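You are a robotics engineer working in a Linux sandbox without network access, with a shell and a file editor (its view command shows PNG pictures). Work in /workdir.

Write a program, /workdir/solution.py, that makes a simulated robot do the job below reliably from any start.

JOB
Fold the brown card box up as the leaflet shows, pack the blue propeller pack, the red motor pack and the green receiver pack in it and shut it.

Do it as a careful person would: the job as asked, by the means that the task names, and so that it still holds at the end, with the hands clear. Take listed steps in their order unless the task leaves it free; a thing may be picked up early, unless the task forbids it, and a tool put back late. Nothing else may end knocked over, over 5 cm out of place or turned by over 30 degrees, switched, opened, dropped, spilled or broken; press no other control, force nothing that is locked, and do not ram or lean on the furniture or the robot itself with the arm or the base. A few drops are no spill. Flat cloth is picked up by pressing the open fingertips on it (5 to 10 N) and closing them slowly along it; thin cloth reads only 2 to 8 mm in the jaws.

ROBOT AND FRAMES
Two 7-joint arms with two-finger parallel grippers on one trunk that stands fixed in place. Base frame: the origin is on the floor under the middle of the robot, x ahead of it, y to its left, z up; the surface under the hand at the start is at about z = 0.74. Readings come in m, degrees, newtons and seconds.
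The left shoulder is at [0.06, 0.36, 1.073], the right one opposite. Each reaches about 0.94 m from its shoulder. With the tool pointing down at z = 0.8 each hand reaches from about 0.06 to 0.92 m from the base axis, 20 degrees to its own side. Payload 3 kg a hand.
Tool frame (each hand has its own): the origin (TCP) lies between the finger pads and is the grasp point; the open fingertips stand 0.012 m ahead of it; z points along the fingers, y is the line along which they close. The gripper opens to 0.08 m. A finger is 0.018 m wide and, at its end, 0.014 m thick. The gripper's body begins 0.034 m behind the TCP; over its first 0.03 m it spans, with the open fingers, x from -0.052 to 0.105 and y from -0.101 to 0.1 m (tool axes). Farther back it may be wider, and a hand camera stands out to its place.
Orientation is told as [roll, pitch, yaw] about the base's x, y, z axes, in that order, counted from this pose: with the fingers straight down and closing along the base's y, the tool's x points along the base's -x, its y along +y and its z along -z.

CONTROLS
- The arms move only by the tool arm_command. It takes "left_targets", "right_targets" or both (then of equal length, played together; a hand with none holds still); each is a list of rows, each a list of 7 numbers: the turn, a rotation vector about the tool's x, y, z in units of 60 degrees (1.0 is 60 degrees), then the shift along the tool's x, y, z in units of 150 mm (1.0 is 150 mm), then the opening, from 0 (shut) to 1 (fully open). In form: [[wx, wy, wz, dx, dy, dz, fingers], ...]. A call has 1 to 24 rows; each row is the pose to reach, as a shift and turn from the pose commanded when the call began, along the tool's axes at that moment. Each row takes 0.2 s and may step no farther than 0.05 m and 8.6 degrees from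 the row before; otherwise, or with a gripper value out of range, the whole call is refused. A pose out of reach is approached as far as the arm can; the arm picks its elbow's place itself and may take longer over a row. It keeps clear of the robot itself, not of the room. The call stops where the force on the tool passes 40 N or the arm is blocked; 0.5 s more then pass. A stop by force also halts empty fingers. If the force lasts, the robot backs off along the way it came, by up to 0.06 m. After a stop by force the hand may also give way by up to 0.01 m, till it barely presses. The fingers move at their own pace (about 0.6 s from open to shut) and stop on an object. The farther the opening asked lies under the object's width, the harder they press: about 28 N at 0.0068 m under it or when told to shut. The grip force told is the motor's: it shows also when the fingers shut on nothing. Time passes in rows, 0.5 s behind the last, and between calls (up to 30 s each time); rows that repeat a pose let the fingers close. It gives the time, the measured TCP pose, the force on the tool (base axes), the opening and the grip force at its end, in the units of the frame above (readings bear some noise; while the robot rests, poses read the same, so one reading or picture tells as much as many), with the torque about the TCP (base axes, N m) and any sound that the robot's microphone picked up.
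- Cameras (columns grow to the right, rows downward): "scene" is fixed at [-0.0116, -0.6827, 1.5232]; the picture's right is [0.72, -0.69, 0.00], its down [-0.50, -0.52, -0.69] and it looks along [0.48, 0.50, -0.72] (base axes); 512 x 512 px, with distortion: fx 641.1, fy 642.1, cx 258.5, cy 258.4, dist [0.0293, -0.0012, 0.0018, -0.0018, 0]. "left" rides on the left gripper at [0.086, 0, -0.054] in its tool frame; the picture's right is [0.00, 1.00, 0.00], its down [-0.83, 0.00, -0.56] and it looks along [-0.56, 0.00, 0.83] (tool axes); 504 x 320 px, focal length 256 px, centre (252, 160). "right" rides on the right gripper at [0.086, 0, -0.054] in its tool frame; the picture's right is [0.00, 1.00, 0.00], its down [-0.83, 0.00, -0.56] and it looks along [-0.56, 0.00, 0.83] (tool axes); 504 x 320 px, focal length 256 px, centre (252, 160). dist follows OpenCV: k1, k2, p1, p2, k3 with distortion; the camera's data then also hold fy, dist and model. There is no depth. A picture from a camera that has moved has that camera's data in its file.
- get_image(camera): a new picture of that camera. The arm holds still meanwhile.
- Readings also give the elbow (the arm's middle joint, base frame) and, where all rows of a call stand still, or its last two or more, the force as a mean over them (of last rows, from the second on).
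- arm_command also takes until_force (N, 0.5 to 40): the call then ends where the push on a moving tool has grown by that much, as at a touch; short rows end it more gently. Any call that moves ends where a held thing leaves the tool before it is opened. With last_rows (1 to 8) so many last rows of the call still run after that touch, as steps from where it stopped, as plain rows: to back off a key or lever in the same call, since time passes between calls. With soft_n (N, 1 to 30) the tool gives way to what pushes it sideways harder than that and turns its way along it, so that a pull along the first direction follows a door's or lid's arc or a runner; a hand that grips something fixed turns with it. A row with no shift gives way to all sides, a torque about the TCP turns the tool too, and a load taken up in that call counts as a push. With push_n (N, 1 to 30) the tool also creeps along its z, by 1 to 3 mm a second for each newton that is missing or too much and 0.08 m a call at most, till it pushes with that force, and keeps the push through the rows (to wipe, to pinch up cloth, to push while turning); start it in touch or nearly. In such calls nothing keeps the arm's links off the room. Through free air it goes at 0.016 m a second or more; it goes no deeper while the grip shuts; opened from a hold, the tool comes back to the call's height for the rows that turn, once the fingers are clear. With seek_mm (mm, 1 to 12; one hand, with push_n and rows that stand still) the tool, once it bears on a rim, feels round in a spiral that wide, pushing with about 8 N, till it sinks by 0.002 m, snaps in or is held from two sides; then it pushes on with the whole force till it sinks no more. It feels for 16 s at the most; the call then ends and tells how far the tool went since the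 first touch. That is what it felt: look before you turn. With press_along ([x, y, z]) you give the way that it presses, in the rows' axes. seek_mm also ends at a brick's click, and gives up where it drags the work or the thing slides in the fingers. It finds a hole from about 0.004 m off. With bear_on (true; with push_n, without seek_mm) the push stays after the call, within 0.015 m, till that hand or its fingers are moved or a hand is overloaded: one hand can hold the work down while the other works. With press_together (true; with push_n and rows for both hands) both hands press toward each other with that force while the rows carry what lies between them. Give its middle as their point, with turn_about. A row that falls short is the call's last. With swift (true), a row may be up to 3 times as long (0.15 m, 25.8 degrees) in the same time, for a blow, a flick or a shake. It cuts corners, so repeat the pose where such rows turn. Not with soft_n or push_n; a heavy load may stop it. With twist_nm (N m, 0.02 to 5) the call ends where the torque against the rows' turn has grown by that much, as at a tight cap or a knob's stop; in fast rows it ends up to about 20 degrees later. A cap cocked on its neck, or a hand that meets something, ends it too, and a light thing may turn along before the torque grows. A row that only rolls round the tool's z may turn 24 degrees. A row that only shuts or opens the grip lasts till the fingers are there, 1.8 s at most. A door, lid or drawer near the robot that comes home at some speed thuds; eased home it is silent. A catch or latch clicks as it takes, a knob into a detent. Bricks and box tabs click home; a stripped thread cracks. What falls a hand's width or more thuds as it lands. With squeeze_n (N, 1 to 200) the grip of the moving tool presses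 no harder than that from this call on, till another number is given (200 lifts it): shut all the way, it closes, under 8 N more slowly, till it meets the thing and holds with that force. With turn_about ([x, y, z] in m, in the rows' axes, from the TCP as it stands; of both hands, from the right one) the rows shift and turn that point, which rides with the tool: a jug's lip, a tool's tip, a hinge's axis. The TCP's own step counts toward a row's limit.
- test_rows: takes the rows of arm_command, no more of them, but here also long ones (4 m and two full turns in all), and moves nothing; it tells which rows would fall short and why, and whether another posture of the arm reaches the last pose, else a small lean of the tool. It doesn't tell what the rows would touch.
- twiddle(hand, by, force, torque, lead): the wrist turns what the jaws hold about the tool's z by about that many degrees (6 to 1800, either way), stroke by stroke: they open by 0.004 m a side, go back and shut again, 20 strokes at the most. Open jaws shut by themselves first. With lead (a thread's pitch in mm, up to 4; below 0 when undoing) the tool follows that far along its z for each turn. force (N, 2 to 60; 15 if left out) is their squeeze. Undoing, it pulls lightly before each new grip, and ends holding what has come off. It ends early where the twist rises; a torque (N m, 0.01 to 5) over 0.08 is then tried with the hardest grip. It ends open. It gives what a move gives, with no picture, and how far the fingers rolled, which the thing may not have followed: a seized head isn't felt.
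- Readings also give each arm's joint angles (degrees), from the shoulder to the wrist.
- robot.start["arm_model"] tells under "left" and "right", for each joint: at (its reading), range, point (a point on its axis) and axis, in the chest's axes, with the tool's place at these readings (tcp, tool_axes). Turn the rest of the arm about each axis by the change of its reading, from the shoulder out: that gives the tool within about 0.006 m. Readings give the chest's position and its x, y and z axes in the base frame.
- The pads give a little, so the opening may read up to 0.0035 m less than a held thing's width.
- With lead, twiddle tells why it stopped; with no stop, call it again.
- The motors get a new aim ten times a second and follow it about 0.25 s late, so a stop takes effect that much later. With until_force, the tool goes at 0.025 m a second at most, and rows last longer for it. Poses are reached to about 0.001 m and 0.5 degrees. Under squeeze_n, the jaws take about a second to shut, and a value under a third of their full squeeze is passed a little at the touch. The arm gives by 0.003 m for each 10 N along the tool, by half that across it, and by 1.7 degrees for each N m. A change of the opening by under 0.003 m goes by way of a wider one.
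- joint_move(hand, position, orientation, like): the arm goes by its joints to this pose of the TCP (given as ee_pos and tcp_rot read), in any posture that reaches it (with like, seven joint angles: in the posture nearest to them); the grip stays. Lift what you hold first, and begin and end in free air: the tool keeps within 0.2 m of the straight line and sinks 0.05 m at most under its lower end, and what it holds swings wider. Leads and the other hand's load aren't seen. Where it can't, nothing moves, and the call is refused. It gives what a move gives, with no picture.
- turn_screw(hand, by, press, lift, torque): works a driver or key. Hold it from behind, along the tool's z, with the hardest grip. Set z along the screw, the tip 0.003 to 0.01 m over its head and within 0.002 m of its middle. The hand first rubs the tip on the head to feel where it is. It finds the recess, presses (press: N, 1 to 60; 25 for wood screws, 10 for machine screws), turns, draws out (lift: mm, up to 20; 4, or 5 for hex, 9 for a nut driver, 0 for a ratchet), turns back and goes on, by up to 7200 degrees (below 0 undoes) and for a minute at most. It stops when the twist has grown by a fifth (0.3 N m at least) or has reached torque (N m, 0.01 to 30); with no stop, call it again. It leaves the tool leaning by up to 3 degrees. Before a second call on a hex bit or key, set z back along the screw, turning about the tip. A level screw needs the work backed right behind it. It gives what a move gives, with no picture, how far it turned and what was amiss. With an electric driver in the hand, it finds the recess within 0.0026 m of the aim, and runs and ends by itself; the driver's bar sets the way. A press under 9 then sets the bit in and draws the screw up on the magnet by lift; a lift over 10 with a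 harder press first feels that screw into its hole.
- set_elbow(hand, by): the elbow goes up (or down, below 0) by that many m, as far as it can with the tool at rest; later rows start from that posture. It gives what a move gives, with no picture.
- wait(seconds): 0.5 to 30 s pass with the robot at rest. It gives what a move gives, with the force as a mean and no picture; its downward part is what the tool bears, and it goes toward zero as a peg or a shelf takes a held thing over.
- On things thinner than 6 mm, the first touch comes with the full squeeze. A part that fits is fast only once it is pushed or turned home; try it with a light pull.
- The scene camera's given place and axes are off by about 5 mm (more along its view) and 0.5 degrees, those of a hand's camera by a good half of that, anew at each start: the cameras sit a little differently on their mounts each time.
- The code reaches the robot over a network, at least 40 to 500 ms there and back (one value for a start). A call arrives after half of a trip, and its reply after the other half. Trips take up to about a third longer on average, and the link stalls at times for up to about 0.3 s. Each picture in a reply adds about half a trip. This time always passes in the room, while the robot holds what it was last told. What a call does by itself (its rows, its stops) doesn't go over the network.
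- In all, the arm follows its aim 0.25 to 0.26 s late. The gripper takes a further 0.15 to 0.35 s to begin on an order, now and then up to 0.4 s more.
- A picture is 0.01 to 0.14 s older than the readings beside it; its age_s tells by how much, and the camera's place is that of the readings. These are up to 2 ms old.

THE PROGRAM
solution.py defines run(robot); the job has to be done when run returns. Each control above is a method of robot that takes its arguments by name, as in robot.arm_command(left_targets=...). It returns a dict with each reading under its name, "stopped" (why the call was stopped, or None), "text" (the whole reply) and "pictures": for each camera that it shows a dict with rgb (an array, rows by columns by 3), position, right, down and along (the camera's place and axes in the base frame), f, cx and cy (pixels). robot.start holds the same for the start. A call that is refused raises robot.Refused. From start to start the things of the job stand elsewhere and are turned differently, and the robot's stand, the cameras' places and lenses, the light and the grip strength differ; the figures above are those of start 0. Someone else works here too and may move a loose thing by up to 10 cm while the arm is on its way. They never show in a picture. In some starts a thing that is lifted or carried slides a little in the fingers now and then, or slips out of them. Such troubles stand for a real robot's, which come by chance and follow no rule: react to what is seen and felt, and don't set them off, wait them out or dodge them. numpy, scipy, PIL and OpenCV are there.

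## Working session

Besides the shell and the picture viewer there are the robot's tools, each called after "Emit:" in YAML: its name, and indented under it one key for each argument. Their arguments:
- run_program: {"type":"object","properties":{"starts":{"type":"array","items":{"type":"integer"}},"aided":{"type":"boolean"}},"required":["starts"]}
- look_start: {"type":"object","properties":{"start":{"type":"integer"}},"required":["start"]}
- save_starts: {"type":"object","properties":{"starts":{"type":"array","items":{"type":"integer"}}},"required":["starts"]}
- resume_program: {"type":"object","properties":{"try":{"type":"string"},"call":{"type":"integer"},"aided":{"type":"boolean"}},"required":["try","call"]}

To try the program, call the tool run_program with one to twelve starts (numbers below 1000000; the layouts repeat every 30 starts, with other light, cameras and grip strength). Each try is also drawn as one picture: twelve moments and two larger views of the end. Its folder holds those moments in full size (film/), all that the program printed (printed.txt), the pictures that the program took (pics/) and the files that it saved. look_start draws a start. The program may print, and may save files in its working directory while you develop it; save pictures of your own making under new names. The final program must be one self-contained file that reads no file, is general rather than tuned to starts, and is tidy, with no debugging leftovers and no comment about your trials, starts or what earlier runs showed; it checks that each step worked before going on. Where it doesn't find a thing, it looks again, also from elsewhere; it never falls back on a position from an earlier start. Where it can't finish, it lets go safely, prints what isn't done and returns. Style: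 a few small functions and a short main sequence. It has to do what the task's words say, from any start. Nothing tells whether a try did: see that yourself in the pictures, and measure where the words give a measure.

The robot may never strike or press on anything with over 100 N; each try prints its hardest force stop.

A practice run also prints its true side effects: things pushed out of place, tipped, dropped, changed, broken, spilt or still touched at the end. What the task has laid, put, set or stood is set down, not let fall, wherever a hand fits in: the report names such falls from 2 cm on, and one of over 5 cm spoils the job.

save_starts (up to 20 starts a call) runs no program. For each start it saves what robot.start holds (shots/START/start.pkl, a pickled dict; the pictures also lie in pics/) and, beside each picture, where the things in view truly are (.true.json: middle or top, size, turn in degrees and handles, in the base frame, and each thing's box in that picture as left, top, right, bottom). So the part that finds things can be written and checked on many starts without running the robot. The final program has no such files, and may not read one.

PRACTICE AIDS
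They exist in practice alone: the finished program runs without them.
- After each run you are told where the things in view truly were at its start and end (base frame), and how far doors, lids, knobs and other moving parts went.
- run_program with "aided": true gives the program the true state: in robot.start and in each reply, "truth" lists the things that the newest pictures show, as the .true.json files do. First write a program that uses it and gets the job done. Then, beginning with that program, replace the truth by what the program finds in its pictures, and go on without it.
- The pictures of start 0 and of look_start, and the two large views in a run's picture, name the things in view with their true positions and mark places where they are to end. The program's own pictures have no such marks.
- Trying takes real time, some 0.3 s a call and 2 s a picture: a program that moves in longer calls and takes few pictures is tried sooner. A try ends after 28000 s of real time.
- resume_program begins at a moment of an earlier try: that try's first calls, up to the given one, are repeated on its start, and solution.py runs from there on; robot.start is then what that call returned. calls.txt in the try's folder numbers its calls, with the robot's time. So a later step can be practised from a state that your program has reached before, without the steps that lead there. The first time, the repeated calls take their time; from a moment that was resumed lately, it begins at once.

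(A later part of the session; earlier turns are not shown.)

```bash
cd /workdir; cat src/fold.py
```

```text
# ---------------------------------------------------------------- folding

CARD, WALL, SIDE_X, WALL_Y, EAR_Y = 3.0, 51.0, 71.5, 86.5, 83.3
INNER_Y, INNER, LID, WING_X, WING, FLAP = 144.4, 49.6, 162.9, 67.2, 43.3, 43.2
ACROSS = {"left": -90, "right": 90}
AWAY = {"left": 1, "right": -1}
OTHER = {"left": "right", "right": "left"}
LANE = {"left": 100, "right": -190}
SIDES, ENDS = ((1, "far"), (-1, "near")), ((1, "front"), (-1, "back"))
SHOULDER = {"left": (60, 360), "right": (60, -360)}
HIGH, GIVE, STARTED = 170.0, 0.37, 7
LEAFLET, TABLE_LEFT, TABLE_BACK = 420.0, 392.0, 185.0


def level(pose, height):
    """The pose straight over or under this one with the fingertips at that height."""
    return pose._replace(place=pose.place + (0, 0, TABLE + height - pose.place[2] - 12 * pose.axes[2, 2]), pace=45)


def raised(pose, height):
    return max(pose._replace(pace=45), level(pose, height), key=lambda choice: choice.place[2])


def travel(arms, box, height=CLEAR, **goals):
    """Brings the hands up, apart and over their new poses, so that they only turn where they are clear of each other."""
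    def aside(hand, pose):
        x, y, z = box.local(pose.place)
        return pose._replace(place=box.point(np.clip(x, -20, 80), AWAY[hand] * max(AWAY[hand] * y, abs(LANE[hand])), z))

    paths = {}
    for hand, goal in goals.items():
        start, goal = raised(arms.aim[hand], height), raised(goal, height)
        paths[hand] = [arms.shifted(hand, (0, 0, 8), pace=8), start, aside(hand, start), aside(hand, goal), goal]
    arms.both(**paths)


def pinning(spot, z=CARD, gap=80, lean=-22):
    """The pose that touches the card at `spot` and height z, with the wrist leaning out of the way."""
    return spot.tip(0, 0, z + 0.15 * abs(lean), 0, gap, (lean, 0))


def pin(arms, box, hand, touch, ready, force=28, height=CLEAR):
    """Presses the box down with one hand at the pose `touch`, while the other hand comes over the pose `ready`."""
    travel(arms, box, height, **{hand: touch, OTHER[hand]: ready})
    steps = ((25, 45), (4, 11), (-1, 1.3), (-GIVE * (force - 4), 2.5))
    arms.go(hand, *[touch._replace(place=touch.place + (0, 0, z), pace=pace) for z, pace in steps], rest=2)
    for _ in range(3):
        if abs(excess := arms.force(hand)[2] - force) > 2.5:
            arms.go(hand, arms.shifted(hand, (0, 0, GIVE * np.clip(excess, -10, 10))), rest=2)


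def pin_end(arms, box, hand, y, ready, force=28, height=CLEAR, **how):
    pin(arms, box, hand, pinning(box.sub(0, y, ACROSS[hand]), **how), ready, force, height)


def lowered(pose):
    return [pose._replace(place=pose.place + (0, 0, z), pace=pace) for z, pace in ((18, 45), (4, 8), (0, 2))]


def square_blank(arms, box, goal):
    """Pushes the flat blank sideways to `goal` by its edges, with one finger at each end."""
    front, back = (np.sign(goal.local(box.point(0, y))[0]) for y in (158, -325))
    choices = [(69, -325, 0)] if back > 0 else [(-69, -325, 25), (-130, -105, 25)][:1 if box.fold["near side"] > STARTED else 2]
    spots = {"left": (front * (SIDE_X + 9), 158, -24 * (goal.local(box.point(0, 158))[0] > 40)),
             "right": max(choices, key=lambda spot: np.linalg.norm(box.point(*spot[:2])[:2] - SHOULDER["right"]))}
    starts = {hand: box.tip(x + 9 * np.sign(x), y + 5 * AWAY[hand], 1.5 + 0.155 * abs(lean), lean=(lean, 0))
              for hand, (x, y, lean) in spots.items()}
    travel(arms, box, **starts)
    arms.both(**{hand: lowered(start) for hand, start in starts.items()})
    arms.both(**{hand: [goal.tip(x, y, 1.5 + 0.155 * abs(lean), lean=(lean, 0), pace=8)] for hand, (x, y, lean) in spots.items()})


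def shove_blank(arms, box, way):
    """Pushes the flat blank lengthwise by the end of its flap."""
    def fingers(y):
        return box.tip(0, y - WALL_Y - WALL - LID - FLAP, 1.2, ACROSS["right"], 60, (0, -4), (-9, 0), 12)

    travel(arms, box, left=box.tip(0, 200, HIGH), right=fingers(-10))
    arms.go("right", *lowered(fingers(-10)), fingers(way), fingers(way - 8))


def lift_edge(arms, hand, hinge, finger, length, force):
    """Slides a fingertip up to a flat panel's free edge, pushes it toward its crease and lifts it by friction.

    `finger` makes a pose of the tip's distance from the crease and its height.
    """
    def go(*steps):
        poses = [finger(x, z)._replace(pace=pace) for x, z, pace in steps]
        arms.go(hand, *[pose._replace(place=pose.place + (0, 0, low)) for pose in poses], rest=2)
        return arms.force(hand) @ hinge.axes

    depth, low = -7.5, 1.5
    push, _, bearing = go((length + 6, 20, 45), (length + 6, 3, 8), (length + 6, 0, 1.5))
    while push < force:
        height = (arms.pose(hand).place + 12 * arms.pose(hand).axes[:, 2])[2] - TABLE
        depth, low = depth + 1.5, low + np.clip(max(GIVE * (bearing - 2.5), 0.8 - height), -1.5, 1.5)
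        if depth > 18:
            raise Trouble("the card's edge was not felt")
        push, _, bearing = go((length - depth, 0, 1.5))
    go(*[(*polar(length, tilt) - (depth - np.interp(tilt, (20, 50), (0, push / 3.5 - 2)), 0), 40) for tilt in np.linspace(3, 50, 14)])


def crack(arms, box, hand, touch, hinge, yaw, length, force):
    """Starts a fold with the side of the shut fingers and lets it spring back, while the other hand pins the card."""
    def finger(x, z):
        return hinge.tip(x, 0, z, yaw, 0, (np.clip(z / 2 - 4, -2, 12), 0), (polar(9, yaw)[0], 0), 6)

    pin(arms, box, OTHER[hand], touch, finger(length + 6, 0), 30)
    lift_edge(arms, hand, hinge, finger, length, force)
    arms.go(hand, *[finger(*polar(length, tilt) - (0, 2)) for tilt in np.linspace(50, 15, 7)], finger(length + 8, 10))


def crack_across(arms, box, side, x, y, length):
    """Starts a fold at the far or the near side, pinning the card in line with the push."""
    if side > 0:
        crack(arms, box, "right", pinning(box.sub(-35, y + 25), lean=-20), box.sub(x, y - 20), 0, length, 16)
    else:
        crack(arms, box, "left", pinning(box.sub(35, y - 25), lean=25), box.sub(-x, y + 20, 180), 180, length, 16)


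def crease(arms, box, hand, touch, side, hinge, y, length, angle, lean=0):
    """Folds a started panel at one side over to `angle` with a finger's pad, and lets it spring back."""
    def pad(x, z, pace=40):
        return box.tip(side * (hinge + x - 25), y, z + 0.15 * lean, ACROSS[hand], 50, (0, lean * AWAY[hand]), pace=pace)

    def pushing(tilt, pace=8):
        along = polar(length - 1.2, tilt) - (0, 10.8) if tilt < 90 else polar(length - 12, tilt)
        return pad(*along + polar(CARD / 2, tilt - 90) + (0, CARD / 2), pace)

    pin(arms, box, OTHER[hand], touch, pad(length + 5, 0))
    arms.go(hand, pad(length + 5, 26), pad(length + 5, 7, 8))
    for part in np.array_split(np.arange(angle, 16, -8)[::-1], 2):
        arms.go(hand, *[pushing(tilt) for tilt in part], rest=1)
    arms.go(hand, pad(12, length - 8, 12), pad(12, 70))


def start_side(arms, box, side):
    crack_across(arms, box, side, SIDE_X, 0, WALL)


def fold_side(arms, box, side):
    crease(arms, box, "left", pinning(box.sub(0, -155, ACROSS["right"])), side, SIDE_X, 20, WALL, 130)


def fold_ear(arms, box, side, end):
    """Sweeps one ear round and then pinches it toward its side wall, so that it comes to rest square."""
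    def jaws(x, y, gap, z=35, pace=40):
        return box.tip(side * x, end * y, z, ACROSS[hand], gap, (0, 10 * AWAY[hand]), pace=pace)

    def behind(angle, z=35):
        hinge, radius = np.interp(angle, (110, 130), (78, SIDE_X)), np.interp(angle, (25, 70), (48, 40))
        along, facing = polar(1, 90 + angle), polar(1, angle)
        x, y = (hinge, EAR_Y) + radius * along + (CARD / 2 + np.abs(facing) @ (7, 9)) * facing
        gap = np.interp(angle, (35, 88, 108, 128, 145, 165), (0, 60, 60, 46, 33, 20))
        return jaws(x + 7 + gap / 2, y, gap, z)

    hand, pinned = ("left", -155) if end > 0 else ("left", -250) if side < 0 else ("right", 177)
    pin_end(arms, box, OTHER[hand], pinned, jaws(117, 131, 0))
    arms.go(hand, jaws(117, 131, 0, pace=20), jaws(97, 131, 0, pace=10), *map(behind, (5, 20, 35, *np.linspace(41, 88, 9))), rest=2)
    arms.go(hand, *map(behind, np.linspace(94, 160, 12)), *[jaws(68, 47, gap) for gap in (20, 20, 15)], rest=2)
    arms.go(hand, *map(behind, np.linspace(155, 85, 8)), behind(85), behind(85, z=85))


def raise_front(arms, box):
    """Stands the front wall up by its far edge and lets it spring back."""
    def finger(y, z, lean=0, pace=8):
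        return box.tip(0, y, z, ACROSS["left"], 0, (0, lean), (-9, 0), pace)

    def around(radius, angle, lower=0):
        return finger(*(WALL_Y, CARD / 2 - lower) + polar(radius, angle), np.interp(angle, (25, 55, 95), (0, 15, 36)), 16)

    crack(arms, box, "left", pinning(box.sub(0, -15, ACROSS["right"]), lean=-20), box.sub(0, INNER_Y, 90), 180, INNER, 8)
    arms.go("left", finger(199, 7), finger(187, 10), *[around(np.interp(a, (15, 25, 40), (102, 98, 97)), a, 12) for a in range(17, 56, 3)], rest=1)
    arms.go("left", *[around(86, a) for a in range(54, 115, 5)], rest=1)
    arms.go("left", *[around(90, a) for a in (100, 85, 70, 55)], finger(170, 70, 15, 16), finger(175, 110, 0, 16))


def lock_front(arms, box):
    """Rolls the front wall over the ears and presses its tabs home, while the right hand holds the side walls upright."""
    def jaws(inner, outer, z, pace=8):
        return box.tip(0, (inner + outer) / 2, z, 0, outer - inner, pace=pace)

    def leading(y, z):
        return jaws(y + 14, y + 74, z)

    def on_ears(angle, over=0, pace=4):
        x, z = polar(42, angle) + polar(45, angle + 90)
        return box.tip(0, -81, z + over - np.interp(angle, (60, 90), (0.5, 5)), ACROSS["right"], 2 * (SIDE_X + x - 14), (0, -20), pace=pace)

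    travel(arms, box, 110, left=leading(165, 0), right=on_ears(60))
    arms.go("right", on_ears(60, 16, 15), *map(on_ears, np.linspace(60, 86.5, 12)), rest=3)
    arms.go("left", leading(165, 85), leading(143, 80), *[leading(*(WALL_Y, 1.5) + polar(107 - a / 5, a)) for a in range(55, 91, 7)], rest=1)
    arms.go("left", *[leading(*p) for p in ((75, 90), (62, 89), (50, 87), (40, 83), (31, 76), (26, 68), (25, 61), (25, 56))], rest=1)
    for steps in (((41.5, 95, 48), (45, 93, 41), (50, 91, 35), (54, 90, 28), (54, 90, 20), (54, 90, 13)),
                  ((59, 90, 13), (64, 90, 13), (69, 90, 13), (74, 90, 13), (78, 89, 13), (83.3, 83.3, 13))):
        arms.go("left", *[jaws(*step) for step in steps for _ in range(2)], rest=2)
    arms.clicks, y = 0, box.local(arms.pose("left").place)[1]
    for gap, z, sides in ((10.4, 12, 86.5), (10.4, 5, 86.5), (10.4, 0, 86.5), (10.4, -3, 84), (10.4, -3, 89), (14, -3, 86)):
        if arms.clicks < 2:
            y += np.clip(0.25 * (arms.force("left") @ box.axes[:, 1] + 2), -2, 2)
            arms.both(left=[jaws(y - gap / 2, y + gap / 2, z, 1.5)], right=[on_ears(sides, pace=0.5)], rest=3)
    arms.go("left", jaws(y - 14, y + 14, 8), rest=3, squeeze_n=200)
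    if arms.clicks < 2:
        raise Trouble("the front wall's tabs did not click home")


def slide(arms, box, goal):
    """Draws the tray to `goal` by its front wall."""
    def grip(frame, z, gap, pace=40):
        return frame.tip(0, 83, z, 0, gap, pace=pace)

    travel(arms, box, left=grip(box, 30, 36))
    arms.go("left", grip(box, 30, 36, 15))
    arms.go("left", grip(box, 30, 0), squeeze_n=15)
    arms.go("left", grip(goal, 30, 0, 12), rest=2)
    arms.go("left", grip(goal, 30, 36), squeeze_n=200)


def start_wing(arms, box, side):
    crack_across(arms, box, side, WING_X, -236, WING)


def fold_wing(arms, box, side):
    if side > 0:
        crease(arms, box, "right", pinning(box.sub(0, -81, ACROSS["left"]), 49, lean=-18), 1, WING_X, -255, WING, 177, 15)
    else:
        crease(arms, box, "left", pinning(box.sub(0, -330, ACROSS["right"]), gap=70), -1, WING_X, -215, WING, 177, 17)


def lid_point(wall, lid, along, across=0):
    """Where (y, z) a point of the lid is, with the back wall and the lid folded by these angles."""
    y, z = (WALL_Y, CARD / 2) + polar(WALL, wall) + polar(along, wall + lid) + polar(across, wall + lid + 90)
    return -y, z


def lift_lid(arms, box):
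    """Lifts the lid off the table by its far wing."""
    def jaws(angle, gap, across=14, pace=15):
        return box.tip(WING_X, *lid_point(angle, 0, 125, across), ACROSS["right"], gap, (0, angle - 20), pace=pace)

    pin_end(arms, box, "left", 76, jaws(0, 40), 26, z=54, lean=-30)
    arms.go("right", jaws(0, 40), rest=1)
    arms.go("right", jaws(0, 0), squeeze_n=12)
    arms.go("right", *[jaws(angle, 0) for angle in (*range(4, 61, 4), 52, 44, 36, 28, 20)], rest=1)
    arms.go("right", jaws(20, 30), squeeze_n=200)
    arms.go("right", jaws(20, 30, CLEAR, 30))


def raise_back(arms, box):
    """Takes the flap between the fingers, stands the back wall up by it and then creases it."""
    def fork(wall, lid, flap, heading, gap=6, out=-14, pace=15):
        y, z = lid_point(wall, lid, LID + polar(28, flap)[0], polar(28, flap)[1]) + polar(out, 180 - heading)
        return box.tip(30, y, z, 0, gap, (0, heading - 90), pace=pace)

    def turned(wall, lid, heading, **how):
        return fork(wall, lid, heading - wall - lid, heading, **how)

    wall, lid, flap = (box.fold[name] for name in ("back wall", "lid", "flap"))
    pin_end(arms, box, "left", 76, fork(wall, lid, flap, 55, 56, 70), 26, 140, z=54, lean=-36)
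    arms.go("right", fork(wall, lid, flap, 55, 56, 70, 40), fork(wall, lid, flap, 55, 56), rest=1)
    arms.go("right", *[fork(wall + (45 - wall) * k, lid + (8 - lid) * k, flap, 55, 56 - 50 * k) for k in np.linspace(0, 1, 12)], rest=2)
    arms.go("right", *[turned(a, 10, max(55, a - 5)) for a in np.linspace(48, 92, 12)], rest=2)
    arms.go("right", *[turned(a, 8, 87 + (92 - a) * 0.62) for a in np.linspace(88, 24, 12)], rest=2)
    arms.go("right", *[turned(a, 8, 110) for a in (30, 36, 42, 48, 54)], rest=1)
    arms.go("right", *[turned(a, 4, a + 55) for a in (48, 42, 36)], turned(32, 2, 87, gap=50), rest=2)
    arms.go("right", turned(32, 2, 87, gap=50, out=50, pace=30))


def on_lid(box, wall, lid, along=151, across=-CARD / 2, pace=16):
    """The right hand's pose with its fingertips on the outside of the lid."""
    return box.tip(0, *lid_point(wall, lid, along, across), ACROSS["right"], 64, (0, -50), (-9, 0), pace)


def swing_lid(arms, box):
    """Pushes the lid up and over with the right hand, and holds it ajar."""
    wall = box.fold["back wall"] - 8
    behind = on_lid(box, wall + 8, 0, 250, 25, 40)
    pin_end(arms, box, "left", 78, behind, 18, 180, z=54, lean=-38)
    arms.go("right", behind, on_lid(box, wall, 0, 215, pace=30), on_lid(box, wall, 0), rest=1)
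    arms.go("right", *[on_lid(box, a, np.interp(a, (35, 55), (0, 10))) for a in np.linspace(wall, 91, 16)],
            *[on_lid(box, 91, a) for a in np.linspace(14, 42, 8)], rest=1)
    arms.go("left", arms.shifted("left", box.axes @ (0, 8, 10), pace=6), arms.shifted("left", box.axes @ (0, 70, 30), pace=20),
            box.tip(0, 170, 150, 0, 30, (0, 34)))
    arms.go("right", *[on_lid(box, 91, a, pace=8) for a in np.linspace(46, 61, 5)], rest=1)


def tuck_flap(arms, box):
    """Takes the lid over with the left hand, bends the flap in behind the front wall and presses the lid shut."""
    def astride(lid, flap, lever=22, tilt=52, pace=5):
        y, z = lid_point(90, lid, *(LID, 0) + polar(lever, flap) + polar(CARD / 2, flap - 90))
        return box.tip(0, y, z, 0, 30, (0, tilt + lid - 90), (0, 15), pace)

    def pressing(lid, lean=8, gap=60, pace=4):
        return box.tip(0, *lid_point(90, lid, 138, -CARD / 2), 0, gap, (0, lean), (0, -gap / 2), pace)

    def backing(away, z=47, pace=5):
        return box.tip(0, -WALL_Y - away, z, ACROSS["right"], 64, (0, -32), (-9, 0), pace)

    arms.go("left", astride(52, 49, 32, 72, 30), astride(62, 52, 30, 62), rest=1)
    arms.go("right", on_lid(box, 91, 61, 120, -20), backing(20, 117, 30), backing(20, pace=20), backing(0), rest=1)
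    arms.go("left", *[astride(62 + 3 * k, 52 + 54 * k, 30 - 8 * k, 62 - 10 * k) for k in np.linspace(0.1, 1, 10)], rest=2)
    arms.go("left", *[astride(lid, 106, pace=3) for lid in (69, 73, 77)], rest=2)
    arms.go("left", pressing(77, 24, 32), pressing(77, 8, 36), pressing(77), pressing(83, pace=3), pressing(89.5, pace=2), rest=2)
    arms.both(left=[pressing(80, pace=3)], right=[backing(15, pace=3)])
```

```bash
cd /workdir; cat src/vision.py
```

```text
# ---------------------------------------------------------------- the box's shape

Panel = namedtuple("Panel", "parent pivot axis corners")


def mirrored(*half):
    return [*half, *[(-x, y) for x, y in half[::-1]]]


def cut_out():
    """The blank's panels as they lie flat, each with the crease that joins it to its parent."""
    def along(parent, y, *half):
        return Panel(parent, vec(0, y, CARD / 2), vec(np.sign(y), 0, 0), vec(*mirrored(*half)))

    lid, flap, top = -WALL_Y - WALL, -WALL_Y - WALL - LID, WALL_Y + WALL
    panels = {"base": along(None, 0, (SIDE_X, -WALL_Y), (SIDE_X, WALL_Y)),
              "front wall": along("base", WALL_Y, (72, WALL_Y), (72, top)),
              "wall top": along("front wall", top, (69, top), (69, INNER_Y)),
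              "inner wall": along("wall top", INNER_Y, (69, INNER_Y), (66, 193.6), (56, 193.6), (56, 196.6), (23, 196.6), (23, 193.6)),
              "back wall": along("base", -WALL_Y, (SIDE_X, -WALL_Y), (SIDE_X, lid)),
              "lid": along("back wall", lid, (68.4, lid), (68.4, flap)),
              "flap": along("lid", flap, (62.8, flap), (51, flap - FLAP))}
    wing = vec((WING_X, -144.5), (75, -147), (85, -153), (97, -168), (110.2, -191), (110.2, -277.8), (WING_X, -295))
    ear = vec((74.2, EAR_Y), (74.2, 142.5), (111, 142.5), (121, 122.5), (121, EAR_Y))
    wall = vec((SIDE_X, -84), (SIDE_X, 84), (SIDE_X + WALL, 84), (SIDE_X + WALL, -84))
    for side, name in SIDES:
        panels[f"{name} side"] = Panel("base", vec(side * SIDE_X, 0, CARD / 2), vec(0, -side, 0), wall * (side, 1))
        panels[f"{name} wing"] = Panel("lid", vec(side * WING_X, 0, CARD / 2), vec(0, -side, 0), wing * (side, 1))
        for end, part in ENDS:
            panels[f"{name} {part} ear"] = Panel(f"{name} side", vec(0, end * EAR_Y, CARD / 2), vec(end, 0, 0), ear * (side, end))
    return panels


PANELS = cut_out()
FOLDS = list(PANELS)[1:]


def placed(shape):
    """Each panel's axes and origin in the base frame, for a shape told as x, y, yaw and the angles of the folds."""
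    places = {"base": (turn("z", shape[2]), vec(*shape[:2], TABLE))}
    bends = Rotation.from_rotvec([np.radians(angle) * PANELS[name].axis for name, angle in zip(FOLDS, shape[3:])]).as_matrix()
    for name, bend in zip(FOLDS, bends):
        (axes, origin), pivot = places[PANELS[name].parent], PANELS[name].pivot
        places[name] = axes @ bend, origin + axes @ (pivot - bend @ pivot)
    return [np.array(part) for part in zip(*places.values())]


def rims():
    """Points along the panels' edges, each with its panel's number, its edge's way and the way out of the panel."""
    found = []
    for number, panel in enumerate(PANELS.values()):
        wound = np.sign(cv2.contourArea(np.float32(panel.corners), True))
        for start, end in zip(panel.corners, np.roll(panel.corners, -1, axis=0)):
            count, way = int(np.linalg.norm(end - start) / 5), (end - start) / np.linalg.norm(end - start)
            found += [(number, (*start + (end - start) * (k + 0.5) / count, CARD / 2), (*way, 0), (wound * way[1], -wound * way[0], 0))
                      for k in range(count if count > 1 else 0)]
    return [np.array(part) for part in zip(*found)]


def carried(places, panels, points):
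    """Where points of the flat blank are once their panels are so placed."""
    return np.einsum("nij,nj->ni", places[0][panels], points) + places[1][panels]


RIM_PANEL, RIM_POINT, RIM_WAY, RIM_OUT = rims()
FACES = [(number, np.c_[panel.corners, np.full(len(panel.corners), z)]) for number, panel in enumerate(PANELS.values()) for z in (0, CARD)]
CORNER, CORNER_PANEL = np.vstack([face for _, face in FACES]), np.concatenate([[number] * len(face) for number, face in FACES])
FACE_ENDS = np.cumsum([len(face) for _, face in FACES])[:-1]


# ---------------------------------------------------------------- seeing

Pack = namedtuple("Pack", "name size berth channel purity")
PACKS = (Pack("green receiver pack", (58, 34, 17), (-27, 28), 1, 0.2), Pack("red motor pack", (44, 40, 20), (33, 28), 0, 0.5),
         Pack("blue propeller pack", (84, 34, 18), (0, -39), 2, 0.27))
FINGER_ROWS, FLAT, MOUNT_SPREAD = 215, np.zeros(len(FOLDS)), vec(3, 3, 6, 0.3, 0.3, 0.3, 0.4)


class View:
    """A hand camera's picture.  Card is told from the table by its redder tan; `card` is 1 on it and 0 off it."""

    def __init__(self, camera, picture, error):
        self.camera, self.rgb, self.focal = camera, np.asarray(picture["rgb"]), picture["f"]
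        self.centre = vec(picture["cx"], picture["cy"]) - 0.5
        self.told = 1000 * vec(*picture["position"]), vec(picture["right"], picture["down"], picture["along"]).T
        self.mount(error)
        red, green, blue = np.log(cv2.GaussianBlur(np.float32(self.rgb) + 2, (0, 0), 0.8)).transpose(2, 0, 1)
        warmth, tan = green - blue, red - 1.3 * green + 0.3 * blue
        warmth -= np.percentile(warmth, 70)
        brown = (np.abs(warmth) < 0.1) & (np.abs(tan - np.median(tan[np.abs(warmth) < 0.1])) < 0.12)
        brown = cv2.erode(np.uint8(brown), np.ones((9, 9))) > 0
        tan -= np.percentile(cv2.blur(tan, (7, 7))[brown], 6) + 0.005
        self.warm = np.clip(0.5 + (warmth + 0.14) / 0.12, 0, 1)
        self.card = np.clip(tan / np.median(np.append(tan[brown & (np.abs(tan - 0.075) < 0.045)], 0.06)), 0, 1) * self.warm
        hidden = (np.abs(tan) > 0.22) | (self.warm < 0.5) & (np.arange(len(tan)) > FINGER_ROWS)[:, None]
        self.seen = 1 - cv2.dilate(cv2.medianBlur(np.float32(hidden), 3), np.ones((5, 5)))
        self.votes = ((self.card - 0.5) * self.seen)[::2, ::2].copy()

    def mount(self, error):
        """Corrects the camera's place by a shift and a turn in its own axes."""
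        place, axes = self.told
        self.place, self.axes = place + axes @ error[:3], axes @ Rotation.from_rotvec(np.radians(error[3:6])).as_matrix()

    def pixels(self, points):
        local = (points - self.place) @ self.axes
        return self.centre + self.focal * local[..., :2] / np.maximum(local[..., 2:], 20)

    def on_plane(self, pixels, height):
        rays = np.c_[(pixels - self.centre) / self.focal, np.ones(len(pixels))] @ self.axes.T
        return (self.place + rays * (TABLE + height - self.place[2]) / rays[:, 2:])[:, :2]

    def silhouette(self, places, scale=1):
        mask = np.zeros(self.card[::scale, ::scale].shape, np.uint8)
        for corners in np.split(np.int32(16 / scale * self.pixels(carried(places, CORNER_PANEL, CORNER)) + 0.5), FACE_ENDS):
            cv2.fillPoly(mask, [corners], 1, shift=4)
        return mask


def sample(picture, pixels):
    return cv2.remap(np.float32(picture), np.float32(pixels), None, cv2.INTER_LINEAR)


def agreement(views, shape):
    """How much more card than other things the shape covers in the pictures."""
    places = placed(shape)
    return sum(view.votes[view.silhouette(places, 2) > 0].sum() for view in views)


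def edges(view, shape, reach):
    """Pairs the points on the shape's silhouette with the card's edge in the picture; also tells how many there were to pair."""
    places = placed(shape)
    eye = np.einsum("nji,nj->ni", places[0][RIM_PANEL], view.place - carried(places, RIM_PANEL, RIM_POINT))
    points = RIM_POINT - np.outer(np.sign((eye * RIM_OUT).sum(axis=1) * eye[:, 2]), (0, 0, CARD / 2))
    at, ahead = (view.pixels(carried(places, RIM_PANEL, points + shift)) for shift in (0, RIM_WAY))
    way = (ahead - at) / np.maximum(np.linalg.norm(ahead - at, axis=1, keepdims=True), 1e-6)
    across, steps = way[:, ::-1] * (1, -1), np.arange(-reach - 3, reach + 3.1, 0.5)
    mask = sample(view.silhouette(places), at[:, None] + across[:, None] * vec(-5, -2.2, 2.2, 5)[:, None]) > 0.5
    flip = mask[:, :2].all(axis=1) * 1.0 * ~mask[:, 2:].any(axis=1) - mask[:, 2:].all(axis=1) * 1.0 * ~mask[:, :2].any(axis=1)
    out = across * flip[:, None]
    line = at[:, None] + out[:, None] * steps[:, None]
    profile = gaussian_filter1d(np.mean([sample(view.card, line + k * way[:, None]) for k in (-1.5, 0, 1.5)], axis=0), 1.5, axis=1)
    fall = profile[:, :-10] - profile[:, 10:]
    best, rows = fall[:, 1:-1].argmax(axis=1) + 1, np.arange(len(at))
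    weights = np.maximum(fall - 0.6 * fall[rows, best, None], 0) * (np.abs(np.arange(fall.shape[1]) - best[:, None]) < 6) + 1e-9
    found = at + out * (weights @ steps[5:-5] / weights.sum(axis=1))[:, None]
    visible = (flip != 0) & (sample(view.seen, line[:, 4:-4]).min(axis=1) > 0.9)
    kept = visible & (fall[rows, best] > 0.33)
    return RIM_PANEL[kept], points[kept], found[kept], out[kept], visible.sum()


def refine(views, shape, mounts, fold_spread, mount_spread=0 * MOUNT_SPREAD):
    """Fits the shape, and the cameras' mounts if they have any spread, to the card's edges.

    Returns both, and the part of the silhouette that lies on an edge.
    """
    scale = np.r_[20, 20, 10, fold_spread, np.tile(mount_spread, len(HANDS))]
    start, free = np.r_[shape, mounts.ravel()], np.flatnonzero(scale)

    def unpack(change):
        values = start.copy()
        values[free] += change * scale[free]
        for view in views:
            view.mount(values[len(shape):].reshape(mounts.shape)[HANDS.index(view.camera)])
        return values[:len(shape)], values[len(shape):].reshape(mounts.shape)

    def misses(change):
        shape, mounts = unpack(change)
        places = placed(shape)
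        return np.concatenate([((view.pixels(carried(places, panels, points)) - found) * out).sum(axis=1) + mounts[HANDS.index(view.camera), 6]
                               for view, (panels, points, found, out, _) in zip(views, pairs)])

    change = np.zeros(len(free))
    for reach, slack in ((8, 3), (4, 1.5), (3, 0.8), (2, 0.6)):
        pairs = [edges(view, unpack(change)[0], reach) for view in views]
        for _ in range(2):
            miss = misses(change)
            slopes = np.stack([(misses(change + 0.01 * unit) - miss) / 0.01 for unit in np.eye(len(free))], axis=1)
            weighted = slopes.T / (1 + (miss / slack) ** 2) / 2
            change -= np.linalg.solve(weighted @ slopes + np.eye(len(free)), weighted @ miss + change)
    return *unpack(change), np.sum(np.abs(misses(change)) < 1.5) / max(40, sum(pair[-1] for pair in pairs))


def climb(score, start, steps, halvings):
    """Changes one value at a time by ever smaller steps as long as the score grows."""
    best, top = start, score(start)
    for part in 0.5 ** np.arange(halvings):
        moved = True
        while moved:
            moved = False
            for index, sign in product(np.flatnonzero(steps), (1, -1)):
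                trial = best + sign * part * steps * (np.arange(len(best)) == index)
                if (value := score(trial)) > top:
                    best, top, moved = trial, value, True
    return best


def find_shape(views, guesses, loose):
    """The shape near one of the guesses that covers the card best, with a liking for the first; only `loose` folds may change."""
    def score(guess, shape):
        return agreement(views, shape) - 0.4 * np.abs(shape - guess)[3:].sum() - 1e6 * (shape[3:].min() < -6)

    found = []
    for guess in guesses:
        moved = climb(partial(score, guess), guess, np.r_[24, 24, 6, FLAT], 3)
        found.append(climb(partial(score, guess), moved, np.r_[4, 4, 1, 16 * loose], 4))
    return max(found, key=partial(score, guesses[0]))


def search(views, shape, reach):
    """The likeliest few places of the box round about the given one."""
    shifts = np.arange(-reach, reach + 1, 45)
    places = [shape + np.r_[x, y, yaw, 0 * shape[3:]] for x, y, yaw in product(shifts, shifts, (-30, -15, 0, 15, 30))]
    return sorted(places, key=partial(agreement, views))[-3:]


def find_leaflet(views):
    """The middle of the leaflet's foot, where the table meets white paper along a straight line."""
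    grid = np.dstack(np.broadcast_arrays(*np.meshgrid(np.arange(440, 800, 1.5), np.arange(-600, 300, 3)), TABLE + CARD))
    edge = 0
    for view in views:
        grey = sample(1 - view.warm, view.pixels(grid))
        warm = sample(view.warm, view.pixels(grid))
        edge = np.maximum(edge, np.roll(warm, 2, axis=1) * np.roll(grey, -2, axis=1))
    length = cv2.GaussianBlur(cv2.blur(edge, (1, int(LEAFLET / 3)), borderType=cv2.BORDER_CONSTANT), (0, 0), 1.5)
    return Frame(*grid[np.unravel_index(length.argmax(), length.shape)][:2], 0) if length.max() > 0.3 else None


def pack_spots(view, pack):
    """The places where a blob of the pack's colour stands on a footprint of its size, each with its misfit."""
    rgb = cv2.GaussianBlur(np.float32(view.rgb), (0, 0), 0.6) + 4
    own, others = rgb[..., pack.channel], np.delete(rgb, pack.channel, axis=2).max(axis=2)
    mask = cv2.morphologyEx(np.uint8(1 - others / own > pack.purity), cv2.MORPH_CLOSE, np.ones((5, 5)))
    for blob in cv2.findContours(mask, cv2.RETR_EXTERNAL, cv2.CHAIN_APPROX_SIMPLE)[0]:
        hull = cv2.convexHull(blob)[:, 0]
        if cv2.contourArea(hull) < 120 or hull.min() < 1 or (hull.max(axis=0) + 2 > mask.shape[::-1]).any():
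            continue
        length, width, height = pack.size
        for size, doubt in ((pack.size, 0), ((length, height, width), 2)):
            area, foot = cv2.intersectConvexConvex(*[np.float32(view.on_plane(hull, z)) for z in (1, size[2] + 1)])
            if area > 100:
                (x, y), sides, yaw = cv2.minAreaRect(foot)
                spot = Frame(x, y, yaw + 90 * (sides[1] > sides[0]), size=size)
                yield np.abs(np.sort(sides)[::-1] + 2 - size[:2]).max() + doubt + 20 * max(0, 0.85 - area / np.prod(sides)), spot


class Eyes:
    """Keeps track of the box, its folds, the packs and the leaflet with the two hand cameras."""

    def __init__(self, arms):
        self.arms, self.mounts, self.packs, self.leaflet = arms, np.zeros((len(HANDS), len(MOUNT_SPREAD))), {}, None
        self.believe(np.r_[450, -120, 0, FLAT])

    def believe(self, shape):
        self.shape, self.box = shape, Frame(*shape[:3])
        self.box.fold = dict(zip(FOLDS, shape[3:]))

    def views(self, cameras=HANDS):
        return [View(camera, self.arms.look(camera), self.mounts[HANDS.index(camera)]) for camera in cameras]

    def find_things(self, views):
        """Finds the flat blank, the leaflet and the packs, sets the cameras' mounts right, and tells whether all views agree."""
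        rough = find_shape(views, search(views, self.shape, 180), FLAT)
        shape, mounts, fit = refine(views, rough, np.zeros_like(self.mounts), FLAT, MOUNT_SPREAD)
        self.leaflet = find_leaflet(views)
        if fit < 0.85 or not self.leaflet:
            return False
        self.mounts = mounts
        self.believe(shape)
        self.see_packs(views)
        return True

    def see_box(self, expect, cameras=HANDS):
        """Looks at the box after a step that was to bring the folds in `expect` to those angles, and tells whether it was found."""
        views = self.views(cameras)
        loose = np.array([name in expect or (name.endswith("side") and angle > 30) for name, angle in self.box.fold.items()])
        guesses = [np.r_[self.shape[:3], list({**self.box.fold, **expect}.values())], self.shape]
        shape, _, fit = refine(views, find_shape(views, guesses, loose), self.mounts, 3 * loose)
        if fit < 0.7:
            guesses = [shape, *search(views, guesses[0], 135), *search(views, guesses[1], 135)]
            shape, _, fit = refine(views, find_shape(views, guesses, FLAT + 1), self.mounts, FLAT + 3)
        if fit > 0.6:
            self.believe(np.r_[shape[:3], np.maximum(shape[3:], 0)])
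            self.see_packs(views)
        return fit > 0.6

    def see_packs(self, views):
        """Notes where the packs are that these views show whole, and returns those packs."""
        seen = {}
        for pack in PACKS:
            misfit, spot = min((found for view in views for found in pack_spots(view, pack)), key=lambda found: found[0], default=(99, None))
            if misfit < 5.5:
                seen[pack] = spot
        self.packs.update(seen)
        return seen

    def see_pack(self, pack):
        return pack in self.see_packs(self.views(["left"]))
```

```bash
cd /workdir; cat src/main.py; cat src/debug.py
```

```text
# ---------------------------------------------------------------- packing

GRIP_Z, CARRY_Z = 10, 76
GRIPPER = vec(*[(x, y, -34) for x in (-30, 30) for y in (-102, -50, 50, 102)], (-52, 0, -70), (105, -20, -40), (105, 20, -40))
Hold = namedtuple("Hold", "shift turn width")


def outline(spot):
    """Points over the rectangle that something covers on the table."""
    return vec(*[spot.point(x * spot.size[0], y * spot.size[1]) for x, y in product(np.linspace(-0.5, 0.5, 5), repeat=2)])


def distances(points, spot):
    """How far each point lies outside of that rectangle."""
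    return (np.abs(spot.local(points)[:, :2]) - np.divide(spot.size[:2], 2)).max(axis=1)


def hand_at(spot, hold):
    return spot.sub(hold.shift, 0, hold.turn, (18, hold.width + 46))


def room(eyes, pack, spot, hold):
    """How much room the left hand has when it holds the pack so at that spot."""
    hand = hand_at(spot, hold)
    if not -150 < (hand.yaw + 180) % 360 - 180 < 66:
        return -100
    pose = hand.tip(0, 0, GRIP_Z)
    x, y, z = eyes.leaflet.local(pose.place + GRIPPER @ pose.axes.T).T
    taken = np.vstack([outline(hand), outline(spot)])
    walls = distances(outline(hand), eyes.box.sub(0, 0, 0, (2 * SIDE_X, 2 * WALL_Y)))
    return min(np.maximum(0.5 * z - 0.866 * x, np.abs(y) - LEAFLET / 2).min(), TABLE_BACK - x.max(),
               np.linalg.norm(pose.place[:2] - SHOULDER["left"]) - 295, max(8 + walls.min(), 4 - walls.max()),
               *[10 + distances(taken, at).min() for other, at in eyes.packs.items() if other != pack])


def best_hold(eyes, pack):
    spot = eyes.packs[pack]
    length, width, _ = spot.size
    holds = [Hold(shift, turn, width) for shift in (0, -length / 4, length / 4) for turn in (0, 180)]
    holds += [Hold(0, turn, length) for turn in (90, -90) if length < 60]
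    return max(holds, key=lambda hold: min(20, room(eyes, pack, spot, hold)) - abs(hold.shift) / 4 - hold.width / 8)


def holds_it(arms, hold):
    return abs(arms.pose("left").gap - hold.width) < 7


def find_pack(arms, eyes, pack):
    """Looks for a pack from high over several parts of the table."""
    beside = max(60, eyes.leaflet.origin[1] + 300 - eyes.box.origin[1])
    for y, lean in ((beside, 10), (beside, 24), (60, 20), (beside + 70, 14)):
        view = work_line(eyes).tip(28, y, 240, 0, 80, (lean, 0))
        arms.go("left", raised(arms.aim["left"], CARRY_Z + 20), level(view, CARRY_Z + 60), view, rest=1)
        if eyes.see_pack(pack):
            return
    raise Trouble(f"the {pack.name} was not found")


def pick(arms, eyes, pack):
    """Comes over a pack, looks whether it is still there, grips it and lifts it."""
    for _ in range(4):
        spot, hold = eyes.packs[pack], best_hold(eyes, pack)
        arms.go("left", raised(arms.aim["left"], CARRY_Z), hand_at(spot, hold).tip(0, 0, CARRY_Z, gap=80), rest=1)
        if not eyes.see_pack(pack):
            find_pack(arms, eyes, pack)
        if np.linalg.norm(eyes.packs[pack].origin - spot.origin) < 15:
            break
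    else:
        raise Trouble(f"the {pack.name} does not keep its place")
    hold = best_hold(eyes, pack)
    hand, gap = hand_at(eyes.packs[pack], hold), min(80, hold.width + 18)
    arms.go("left", *[hand.tip(0, 0, z, gap=gap, pace=pace) for z, pace in ((CARRY_Z, 40), (66, 10), (30, 20))], rest=1)
    if arms.move(left=[hand.tip(0, 0, GRIP_Z, gap=gap, pace=5)], rest=1, until_force=10):
        raise Trouble(f"the fingers met something on their way round the {pack.name}")
    arms.go("left", arms.shifted("left", gap=0))
    if holds_it(arms, hold):
        arms.go("left", level(arms.aim["left"], 36)._replace(pace=10))
    if not holds_it(arms, hold):
        raise Trouble(f"the {pack.name} is not in the fingers")
    return hold


def set_down(arms, eyes, pack, hold, spot, height):
    """Carries the held pack at `height` to the spot, lowers it till it stands, lets go and looks where it is."""
    def at(z, pace):
        return hand_at(spot, hold).tip(0, 0, z, pace=pace)

    arms.go("left", raised(arms.aim["left"], height)._replace(pace=20), at(height, 25), rest=1)
    if not holds_it(arms, hold):
        raise Trouble(f"the {pack.name} slipped out of the fingers")
    arms.move(left=[at(GRIP_Z + 14, 10), at(GRIP_Z - 2, 3)], rest=1, until_force=6)
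    arms.go("left", arms.shifted("left", gap=min(80, hold.width + 7)), rest=1)
    arms.go("left", raised(arms.aim["left"], CARRY_Z)._replace(pace=20))
    if not eyes.see_pack(pack):
        find_pack(arms, eyes, pack)


def berth(eyes, pack, size, turn=0):
    return eyes.box.sub(*pack.berth, turn, size)


def in_tray(eyes, pack):
    """Whether the pack lies on the tray's floor, clear of the lid's wings and flap and of the room that the next packs need."""
    floor, corners = eyes.box.sub(0, -3, 0, (127, 152)), outline(eyes.packs[pack])
    needed = [berth(eyes, later, vec(*later.size) + (0, 30, 0)) for later in PACKS[PACKS.index(pack) + 1:]
              if distances(outline(eyes.packs[later]), floor).max() > 0]
    return distances(corners, floor).max() < 0 and all(distances(corners, spot).min() > 0 for spot in needed)


def stow(arms, eyes, pack):
    arms.go("right", eyes.box.tip(40, -350, HIGH + 45, 0, 80, (24, -10)))
    hold = pick(arms, eyes, pack)
    set_down(arms, eyes, pack, hold, berth(eyes, pack, eyes.packs[pack].size, -hold.turn), CARRY_Z)


def in_the_way(spot, lane):
    return any(distances(outline(spot), part).min() < 0 for part in lane)


def put_aside(arms, eyes, pack, lane):
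    """Moves a pack to a free spot beside the leaflet."""
    hold, start = pick(arms, eyes, pack), eyes.packs[pack]
    spots = [eyes.leaflet.sub(x, y, -90 - hold.turn, start.size) for x in range(50, -121, -10) for y in range(280, 381, 10)]
    spots = [spot for spot in spots if not in_the_way(spot, lane) and eyes.leaflet.local(outline(spot))[:, 1].max() < TABLE_LEFT]
    spot = max(spots, key=lambda spot: min(15, room(eyes, pack, spot, hold)), default=start)
    set_down(arms, eyes, pack, hold, spot, CARRY_Z if eyes.box.fold["far side"] > STARTED else 42)


def clear_lane(arms, eyes, goal, parts):
    """Tells whether the box's way to `goal` is free, or else moves a pack out of it; `parts` are the room that the box needs."""
    way = ((eyes.box.toward(goal, 0.5), 44), (goal, 0))
    lane = [frame.sub(0, 0, 0, np.subtract(part, less)) for frame, less in way for part in parts]
    for pack in sorted(PACKS, key=lambda pack: -eyes.packs[pack].origin[0]):
        if in_the_way(eyes.packs[pack], lane):
            put_aside(arms, eyes, pack, lane)
            return False
    return True


# ---------------------------------------------------------------- the job

BLANK_ROOM, TRAY_ROOM = ((275, 312), (205, 456)), ((190, 256),)


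def work_line(eyes):
    """The box's place brought onto the line, in front of the leaflet, along which the hands have room all round it."""
    return Frame(eyes.leaflet.origin[0] - 188, eyes.box.origin[1], 0)


def blank_goal(eyes):
    """Where both arms reach all round the blank, and it needs the least room from the packs."""
    x = work_line(eyes).origin[0]
    corners = np.vstack([outline(spot) for spot in eyes.packs.values()])
    free = min(corners[np.abs(corners[:, 0] - x) < 105, 1], default=1000) - 234
    return Frame(x, max(np.interp(x, (366, 414, 464, 514), (-90, -150, -180, -160)), min(eyes.box.origin[1], free, -20)), 0)


def blank_error(eyes):
    goal = blank_goal(eyes)
    return max(abs(goal.local(eyes.box.point(0, y))[0]) for y in (158, -325)), goal.local(eyes.box.origin)[1]


def blank_placed(eyes):
    (across, along), slack = blank_error(eyes), 3 if eyes.box.fold["far side"] > STARTED else 1
    return eyes.box.fold["front wall"] > 20 or (across < 7 * slack and -12 * slack < along < 8 * slack)


def place_blank(arms, eyes):
    box, goal, (across, along) = eyes.box, blank_goal(eyes), blank_error(eyes)
    if not clear_lane(arms, eyes, goal, BLANK_ROOM):
        return
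    if across < 20 and along < -12:
        shove_blank(arms, box, -along)
    else:
        square_blank(arms, box, goal.sub(0, min(along, 0)))


def tray_goal(eyes):
    """Where both arms reach the lid."""
    x = work_line(eyes).origin[0]
    return Frame(x, max(np.interp(x, (380, 410, 464, 514), (15, -90, -100, -70)), eyes.box.origin[1]), 0)


def tray_placed(eyes):
    error = max(np.linalg.norm(tray_goal(eyes).local(eyes.box.point(0, y)) - (0, y, 0)) for y in (0, -300))
    return eyes.box.fold["back wall"] > 25 or error < (30 if eyes.box.fold["far wing"] > STARTED else 14)


def place_tray(arms, eyes):
    goal = tray_goal(eyes)
    if clear_lane(arms, eyes, goal, TRAY_ROOM):
        slide(arms, eyes.box, goal)


def shut(arms, eyes):
    swing_lid(arms, eyes.box)
    if not eyes.see_box({"back wall": 91, "lid": 61}, ["left"]):
        raise Trouble("the box was not seen with its lid ajar")
    tuck_flap(arms, eyes.box)


Step = namedtuple("Step", "name act done expect tries", defaults=[{}, 3])


def folding(act, args, least, expect, tries=3):
    """A step that is done once the first panel in `expect` stands at that angle at least."""
    panel = next(iter(expect))
    return Step(f"fold the {panel} to {expect[panel]} degrees", lambda arms, eyes: act(arms, eyes.box, *args),
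                lambda eyes: eyes.box.fold[panel] > least, expect, tries)


TRAY = [Step("lay the blank straight", place_blank, blank_placed, tries=12),
        *[folding(start_side, [side], STARTED, {f"{name} side": 19}) for side, name in SIDES],
        *[folding(fold_side, [side], 50, {f"{name} side": 63}) for side, name in SIDES],
        *[folding(fold_ear, [side, end], 60, {f"{name} {part} ear": 90}) for end, part in ENDS for side, name in SIDES[::-1]],
        folding(raise_front, [], 35, {"front wall": 47, "wall top": 17, "inner wall": 4})]
LOCK = [folding(lock_front, [], 82, {"front wall": 90, "wall top": 85, "inner wall": 95, "far side": 90, "near side": 90}, 1)]
COVER = [Step("draw the tray along", place_tray, tray_placed, tries=7),
         *[folding(start_wing, [side], STARTED, {f"{name} wing": 19}) for side, name in SIDES],
         *[folding(fold_wing, [side], 70, {f"{name} wing": 90}) for side, name in SIDES],
         folding(lift_lid, [], 6, {"back wall": 12}),
         folding(raise_back, [], 25, {"back wall": 33, "flap": 49})]
PACKING = [Step(f"pack the {pack.name}", partial(stow, pack=pack), partial(in_tray, pack=pack), tries=5) for pack in PACKS]
SHUTTING = [Step("shut the lid", shut, lambda eyes: eyes.box.fold["lid"] > 82, {"back wall": 88, "lid": 91, "flap": 87})]


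def let_go(arms):
    """Sets down a pack that is still held, and opens the fingers a little where they hold something."""
    if arms.aim["left"].gap == 0 and arms.pose("left").gap > 14:
        arms.move(left=[level(arms.aim["left"], GRIP_Z - 2)._replace(pace=8)], until_force=6)
    for hand in HANDS:
        gap = arms.pose(hand).gap
        arms.move(**{hand: [arms.shifted(hand, gap=min(80, gap + 14) if gap > 0.8 else 0)]}, rest=1, squeeze_n=200)


def stand_back(arms, eyes, lid_up=False, higher=0):
    """Brings the hands to where their cameras see the whole box."""
    line, (height, view) = work_line(eyes), (HIGH + 20, HIGH + 45) if lid_up else (CLEAR, HIGH)
    travel(arms, line, height, **{hand: line.tip(22, LANE[hand], view + higher, 0, 80, (24, 0)) for hand in HANDS})


def look_over(arms, eyes, expect):
    """Stands back and looks at the box, if need be again and from higher up."""
    for higher in (0, 10, 70, 130):
        try:
            stand_back(arms, eyes, max(eyes.box.fold["back wall"], expect.get("back wall", 0)) > 6, higher)
            if eyes.see_box(expect):
                return
        except Trouble as trouble:
            print(f"While standing back: {trouble}")
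    raise Trouble("the box was not found")


def work(arms, eyes, steps):
    """Does the first step that is not done yet and looks at the outcome, till all are done."""
    tries = Counter()
    while step := next((step for step in steps if not step.done(eyes)), None):
        tries[step.name] += 1
        if tries[step.name] > step.tries:
            raise Trouble(f"could not {step.name}")
        try:
            step.act(arms, eyes)
        except Trouble as trouble:
            print(f"While trying to {step.name}: {trouble}")
            let_go(arms)
        look_over(arms, eyes, step.expect)


def survey(arms, eyes):
    """Finds the things from high up, and then views the blank from two more ways with each hand to set the cameras right."""
    for y in (-60, -10, -110, -60):
        high = {hand: Frame(390, y, 0).tip(0, 1.15 * LANE[hand], 290, 0, 80, (20, 0)) for hand in HANDS}
        arms.both(**{hand: [arms.shifted(hand, (420 - arms.aim[hand].place[0], 0, 0)), high[hand]] for hand in HANDS}, rest=1)
        if not eyes.find_things(views := eyes.views()):
            continue
        arms.both(**{hand: [work_line(eyes).tip(25, LANE[hand], HIGH - 30, ACROSS[hand], 80)] for hand in HANDS}, rest=1)
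        views += eyes.views()
        stand_back(arms, eyes)
        if eyes.find_things(views + eyes.views()):
            break
    else:
        raise Trouble("the blank and the leaflet were not found")
    for pack in PACKS:
        if pack not in eyes.packs:
            find_pack(arms, eyes, pack)


def run(robot):
    arms = Arms(robot)
    eyes = Eyes(arms)
    try:
        survey(arms, eyes)
        for steps in (TRAY, LOCK, COVER, PACKING, SHUTTING):
            work(arms, eyes, steps)
        print("The box is folded, packed and shut.")
    except (Trouble, robot.Refused) as trouble:
        let_go(arms)
        arms.move(**{hand: [raised(arms.aim[hand], HIGH)] for hand in HANDS})
        print("The job is not finished:", trouble)

# ================= practice layer
import sys,builtins
def print(*a): builtins.print(*a,file=sys.stdout if "mock" in sys.argv[0] else open("log.txt","a"))
np.set_printoptions(precision=1,suppress=True,linewidth=220)
class Spy:
    def __init__(s,robot):
        s.r=robot; s.Refused=robot.Refused; s.start=robot.start; s.truth={}; s.lately=set(); s.fresh=set(); s.n=0; s.eyes=None; s.last=robot.start; s.quiet=False; s.take(robot.start)
    def take(s,rep):
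        if 'left_ee_pos' in rep: s.last=rep
        t=rep.get('truth')
        if t:
            if isinstance(t,dict): t=t.get('things',t)
            s.fresh={rename(x['name'].replace('brown card box ','')) for x in t}; s.lately|=s.fresh
            for x in t: s.truth[rename(x['name'].replace('brown card box ',''))]=x
        return rep
    def __getattr__(s,name):
        f=getattr(s.r,name)
        def call(**kw):
            rep=s.take(f(**kw)); s.n+=1
            if not s.quiet: s.show(name,kw,rep)
            return rep
        return call
    def ang(s): return ' '.join(ab(k)+'=%.0f'%v['now'] for k,v in s.truth.items() if 'now' in v and abs(v['now'])>0.9 and k in s.fresh and 'switch' not in k and not ('ear' in k.split()[-1] and 87<v['now']<93)) if s.truth else ''
    def show(s,name,kw,rep):
        fr=sys._getframe(2)
        while fr.f_code.co_name in('move','go','look','both','each','play','views','<lambda>','<dictcomp>','<listcomp>'): fr=fr.f_back
        B=s.eyes.box if s.eyes else Frame(0,0,0); r=s.last; o=f"[{s.n}] {fr.f_code.co_name}:{fr.f_lineno}"
        open('joints.txt','a').write(repr((s.n,r['left_joint angles'],r['right_joint angles'],'meet the other' in rep['text'],'leant' in rep['text']))+'\n')
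        if name=='get_image':
            import json
            open('views.jsonl','a').write(json.dumps(dict(n=s.n,cam=kw['camera'],truth=rep.get('truth'),tag=getattr(s,'tag',None),hands={k:r[k] for k in r if k.endswith(('ee_pos','tcp_rot','gripper_width'))}))+'\n'); return
        for h in HANDS:
            R=turn('xyz',r[h+'_tcp_rot'])@DOWN; p=1000*vec(*r[h+'_ee_pos'])+12*R[:,2]; f=B.axes.T@vec(*r.get(h+'_mean force',r[h+'_ft_force']))
            if h+'_targets' in kw or kw.get('hand')==h: o+=f" {h[0].upper()}{B.local(p)} g{1000*r[h+'_gripper_width']:.1f}/{r[h+'_gripper_force']:.0f} F{np.round(f).astype(int)}"
            elif np.linalg.norm(f)>2.5: o+=f" {h[0]}F{np.round(f).astype(int)}"
        if 'brown card box' in s.truth:
            t=s.truth['brown card box']; o+=f" b{np.round(B.local(1000*vec(*t['centre']))-(0,0,1.5)).astype(int)}{(t['yaw']-B.yaw)%360-180:.0f}"+(f" t{t['tilt']}" if t['tilt'] else '')
        extra=[l for l in rep['text'].split('\n') if not l.startswith(('left_','right_','chest','clock','stops so far','left joints','right joints'))]
        print(o,s.ang(),[e[:160] for e in extra if e] or '')
    def true_pose(s):
        T={k:s.truth[k] for k in s.lately}
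        M={'brown card box':(0,0),'far side':(71.5,0),'near side':(-71.5,0),'front wall':(0,86.5),'back wall':(0,-86.5)}
        if abs(T.get('back wall',{'now':9})['now'])<3: M['lid']=(0,-137.5)
        if abs(T.get('front wall',{'now':9})['now'])<3: M['wall top']=(0,137.5)
        k=[n for n in M if n in T]
        if len(k)<3: return np.full(3,np.nan)
        A=np.array([complex(*M[n]) for n in k]); B=1000*np.array([complex(*T[n].get('pivot',T[n]['centre'])[:2]) for n in k])
        a=np.angle(np.sum((B-B.mean())*np.conj(A-A.mean()))); c=B.mean()-A.mean()*np.exp(1j*a)
        return np.array([c.real,c.imag,np.degrees(a)])
def rename(k): return k.replace('left','far').replace('right','near').replace('lid wing','wing').replace('lid flap','flap')
def ab(k): return ''.join(w[0] for w in k.replace('front wall','F W').split())
_refine,_Eyes,_run=refine,Eyes,run
FITS=[]
def refine(*a):
    r=_refine(*a); FITS.append(round(r[2],2)); return r
class Eyes(_Eyes):
    def __init__(s,arms): super().__init__(arms); s.spy=arms.robot; s.spy.eyes=s; s.spy.tag=('cal',{})
    def note(s,what,ok,expect={}):
        P=s.spy; T={k:P.truth[k] for k in P.lately}
        o=[f"{ab(k)}{a:.0f}"+(f"/{T[k]['now']:.0f}" if k in T else '') for k,a in s.box.fold.items() if k in expect or k in T and abs(T[k]['now']-a)>6]
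        o+=[f"{p.name[0].upper()}{np.round(s.box.local(f.origin)[:2]).astype(int)}"+(f"!{e}" if p.name in T and np.abs(e:=f.origin[:2]-1000*vec(*T[p.name]['centre'][:2])).max()>3 else '')+('T' if f.size!=p.size else '') for p,f in s.packs.items()]
        print(f'SEE[{P.n}]',what,ok,*FITS,s.shape[:3],'err',s.shape[:3]-P.true_pose(),*o); FITS.clear(); P.lately=set()
        open('state.txt','a').write(repr((P.n,s.shape.round(2).tolist(),s.mounts.round(3).tolist(),s.leaflet and s.leaflet.origin[:2].tolist(),{p.name:(*f.origin[:2].tolist(),float(f.yaw),f.size) for p,f in s.packs.items()}))+'\n')
        return ok
    def views(s,*a): s.spy.lately=set(); return super().views(*a)
    def find_things(s,v): return s.note('find',super().find_things(v))
    def see_box(s,e,*a): s.spy.tag=('box',e); return s.note('box',super().see_box(e,*a),e)
    def see_pack(s,p): s.spy.tag=('pack',p.name); return s.note(p.name.split()[0],super().see_pack(p))
def run(robot): _run(Spy(robot))
def resumed(robot,state):
    arms=Arms(Spy(robot)); eyes=Eyes(arms); _,shape,mounts,leaf,packs=state
    eyes.believe(np.array(shape)); eyes.mounts=np.array(mounts); eyes.leaflet=Frame(*leaf,0); eyes.packs={p:Frame(*packs[p.name]) for p in PACKS}
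    return arms,eyes
```

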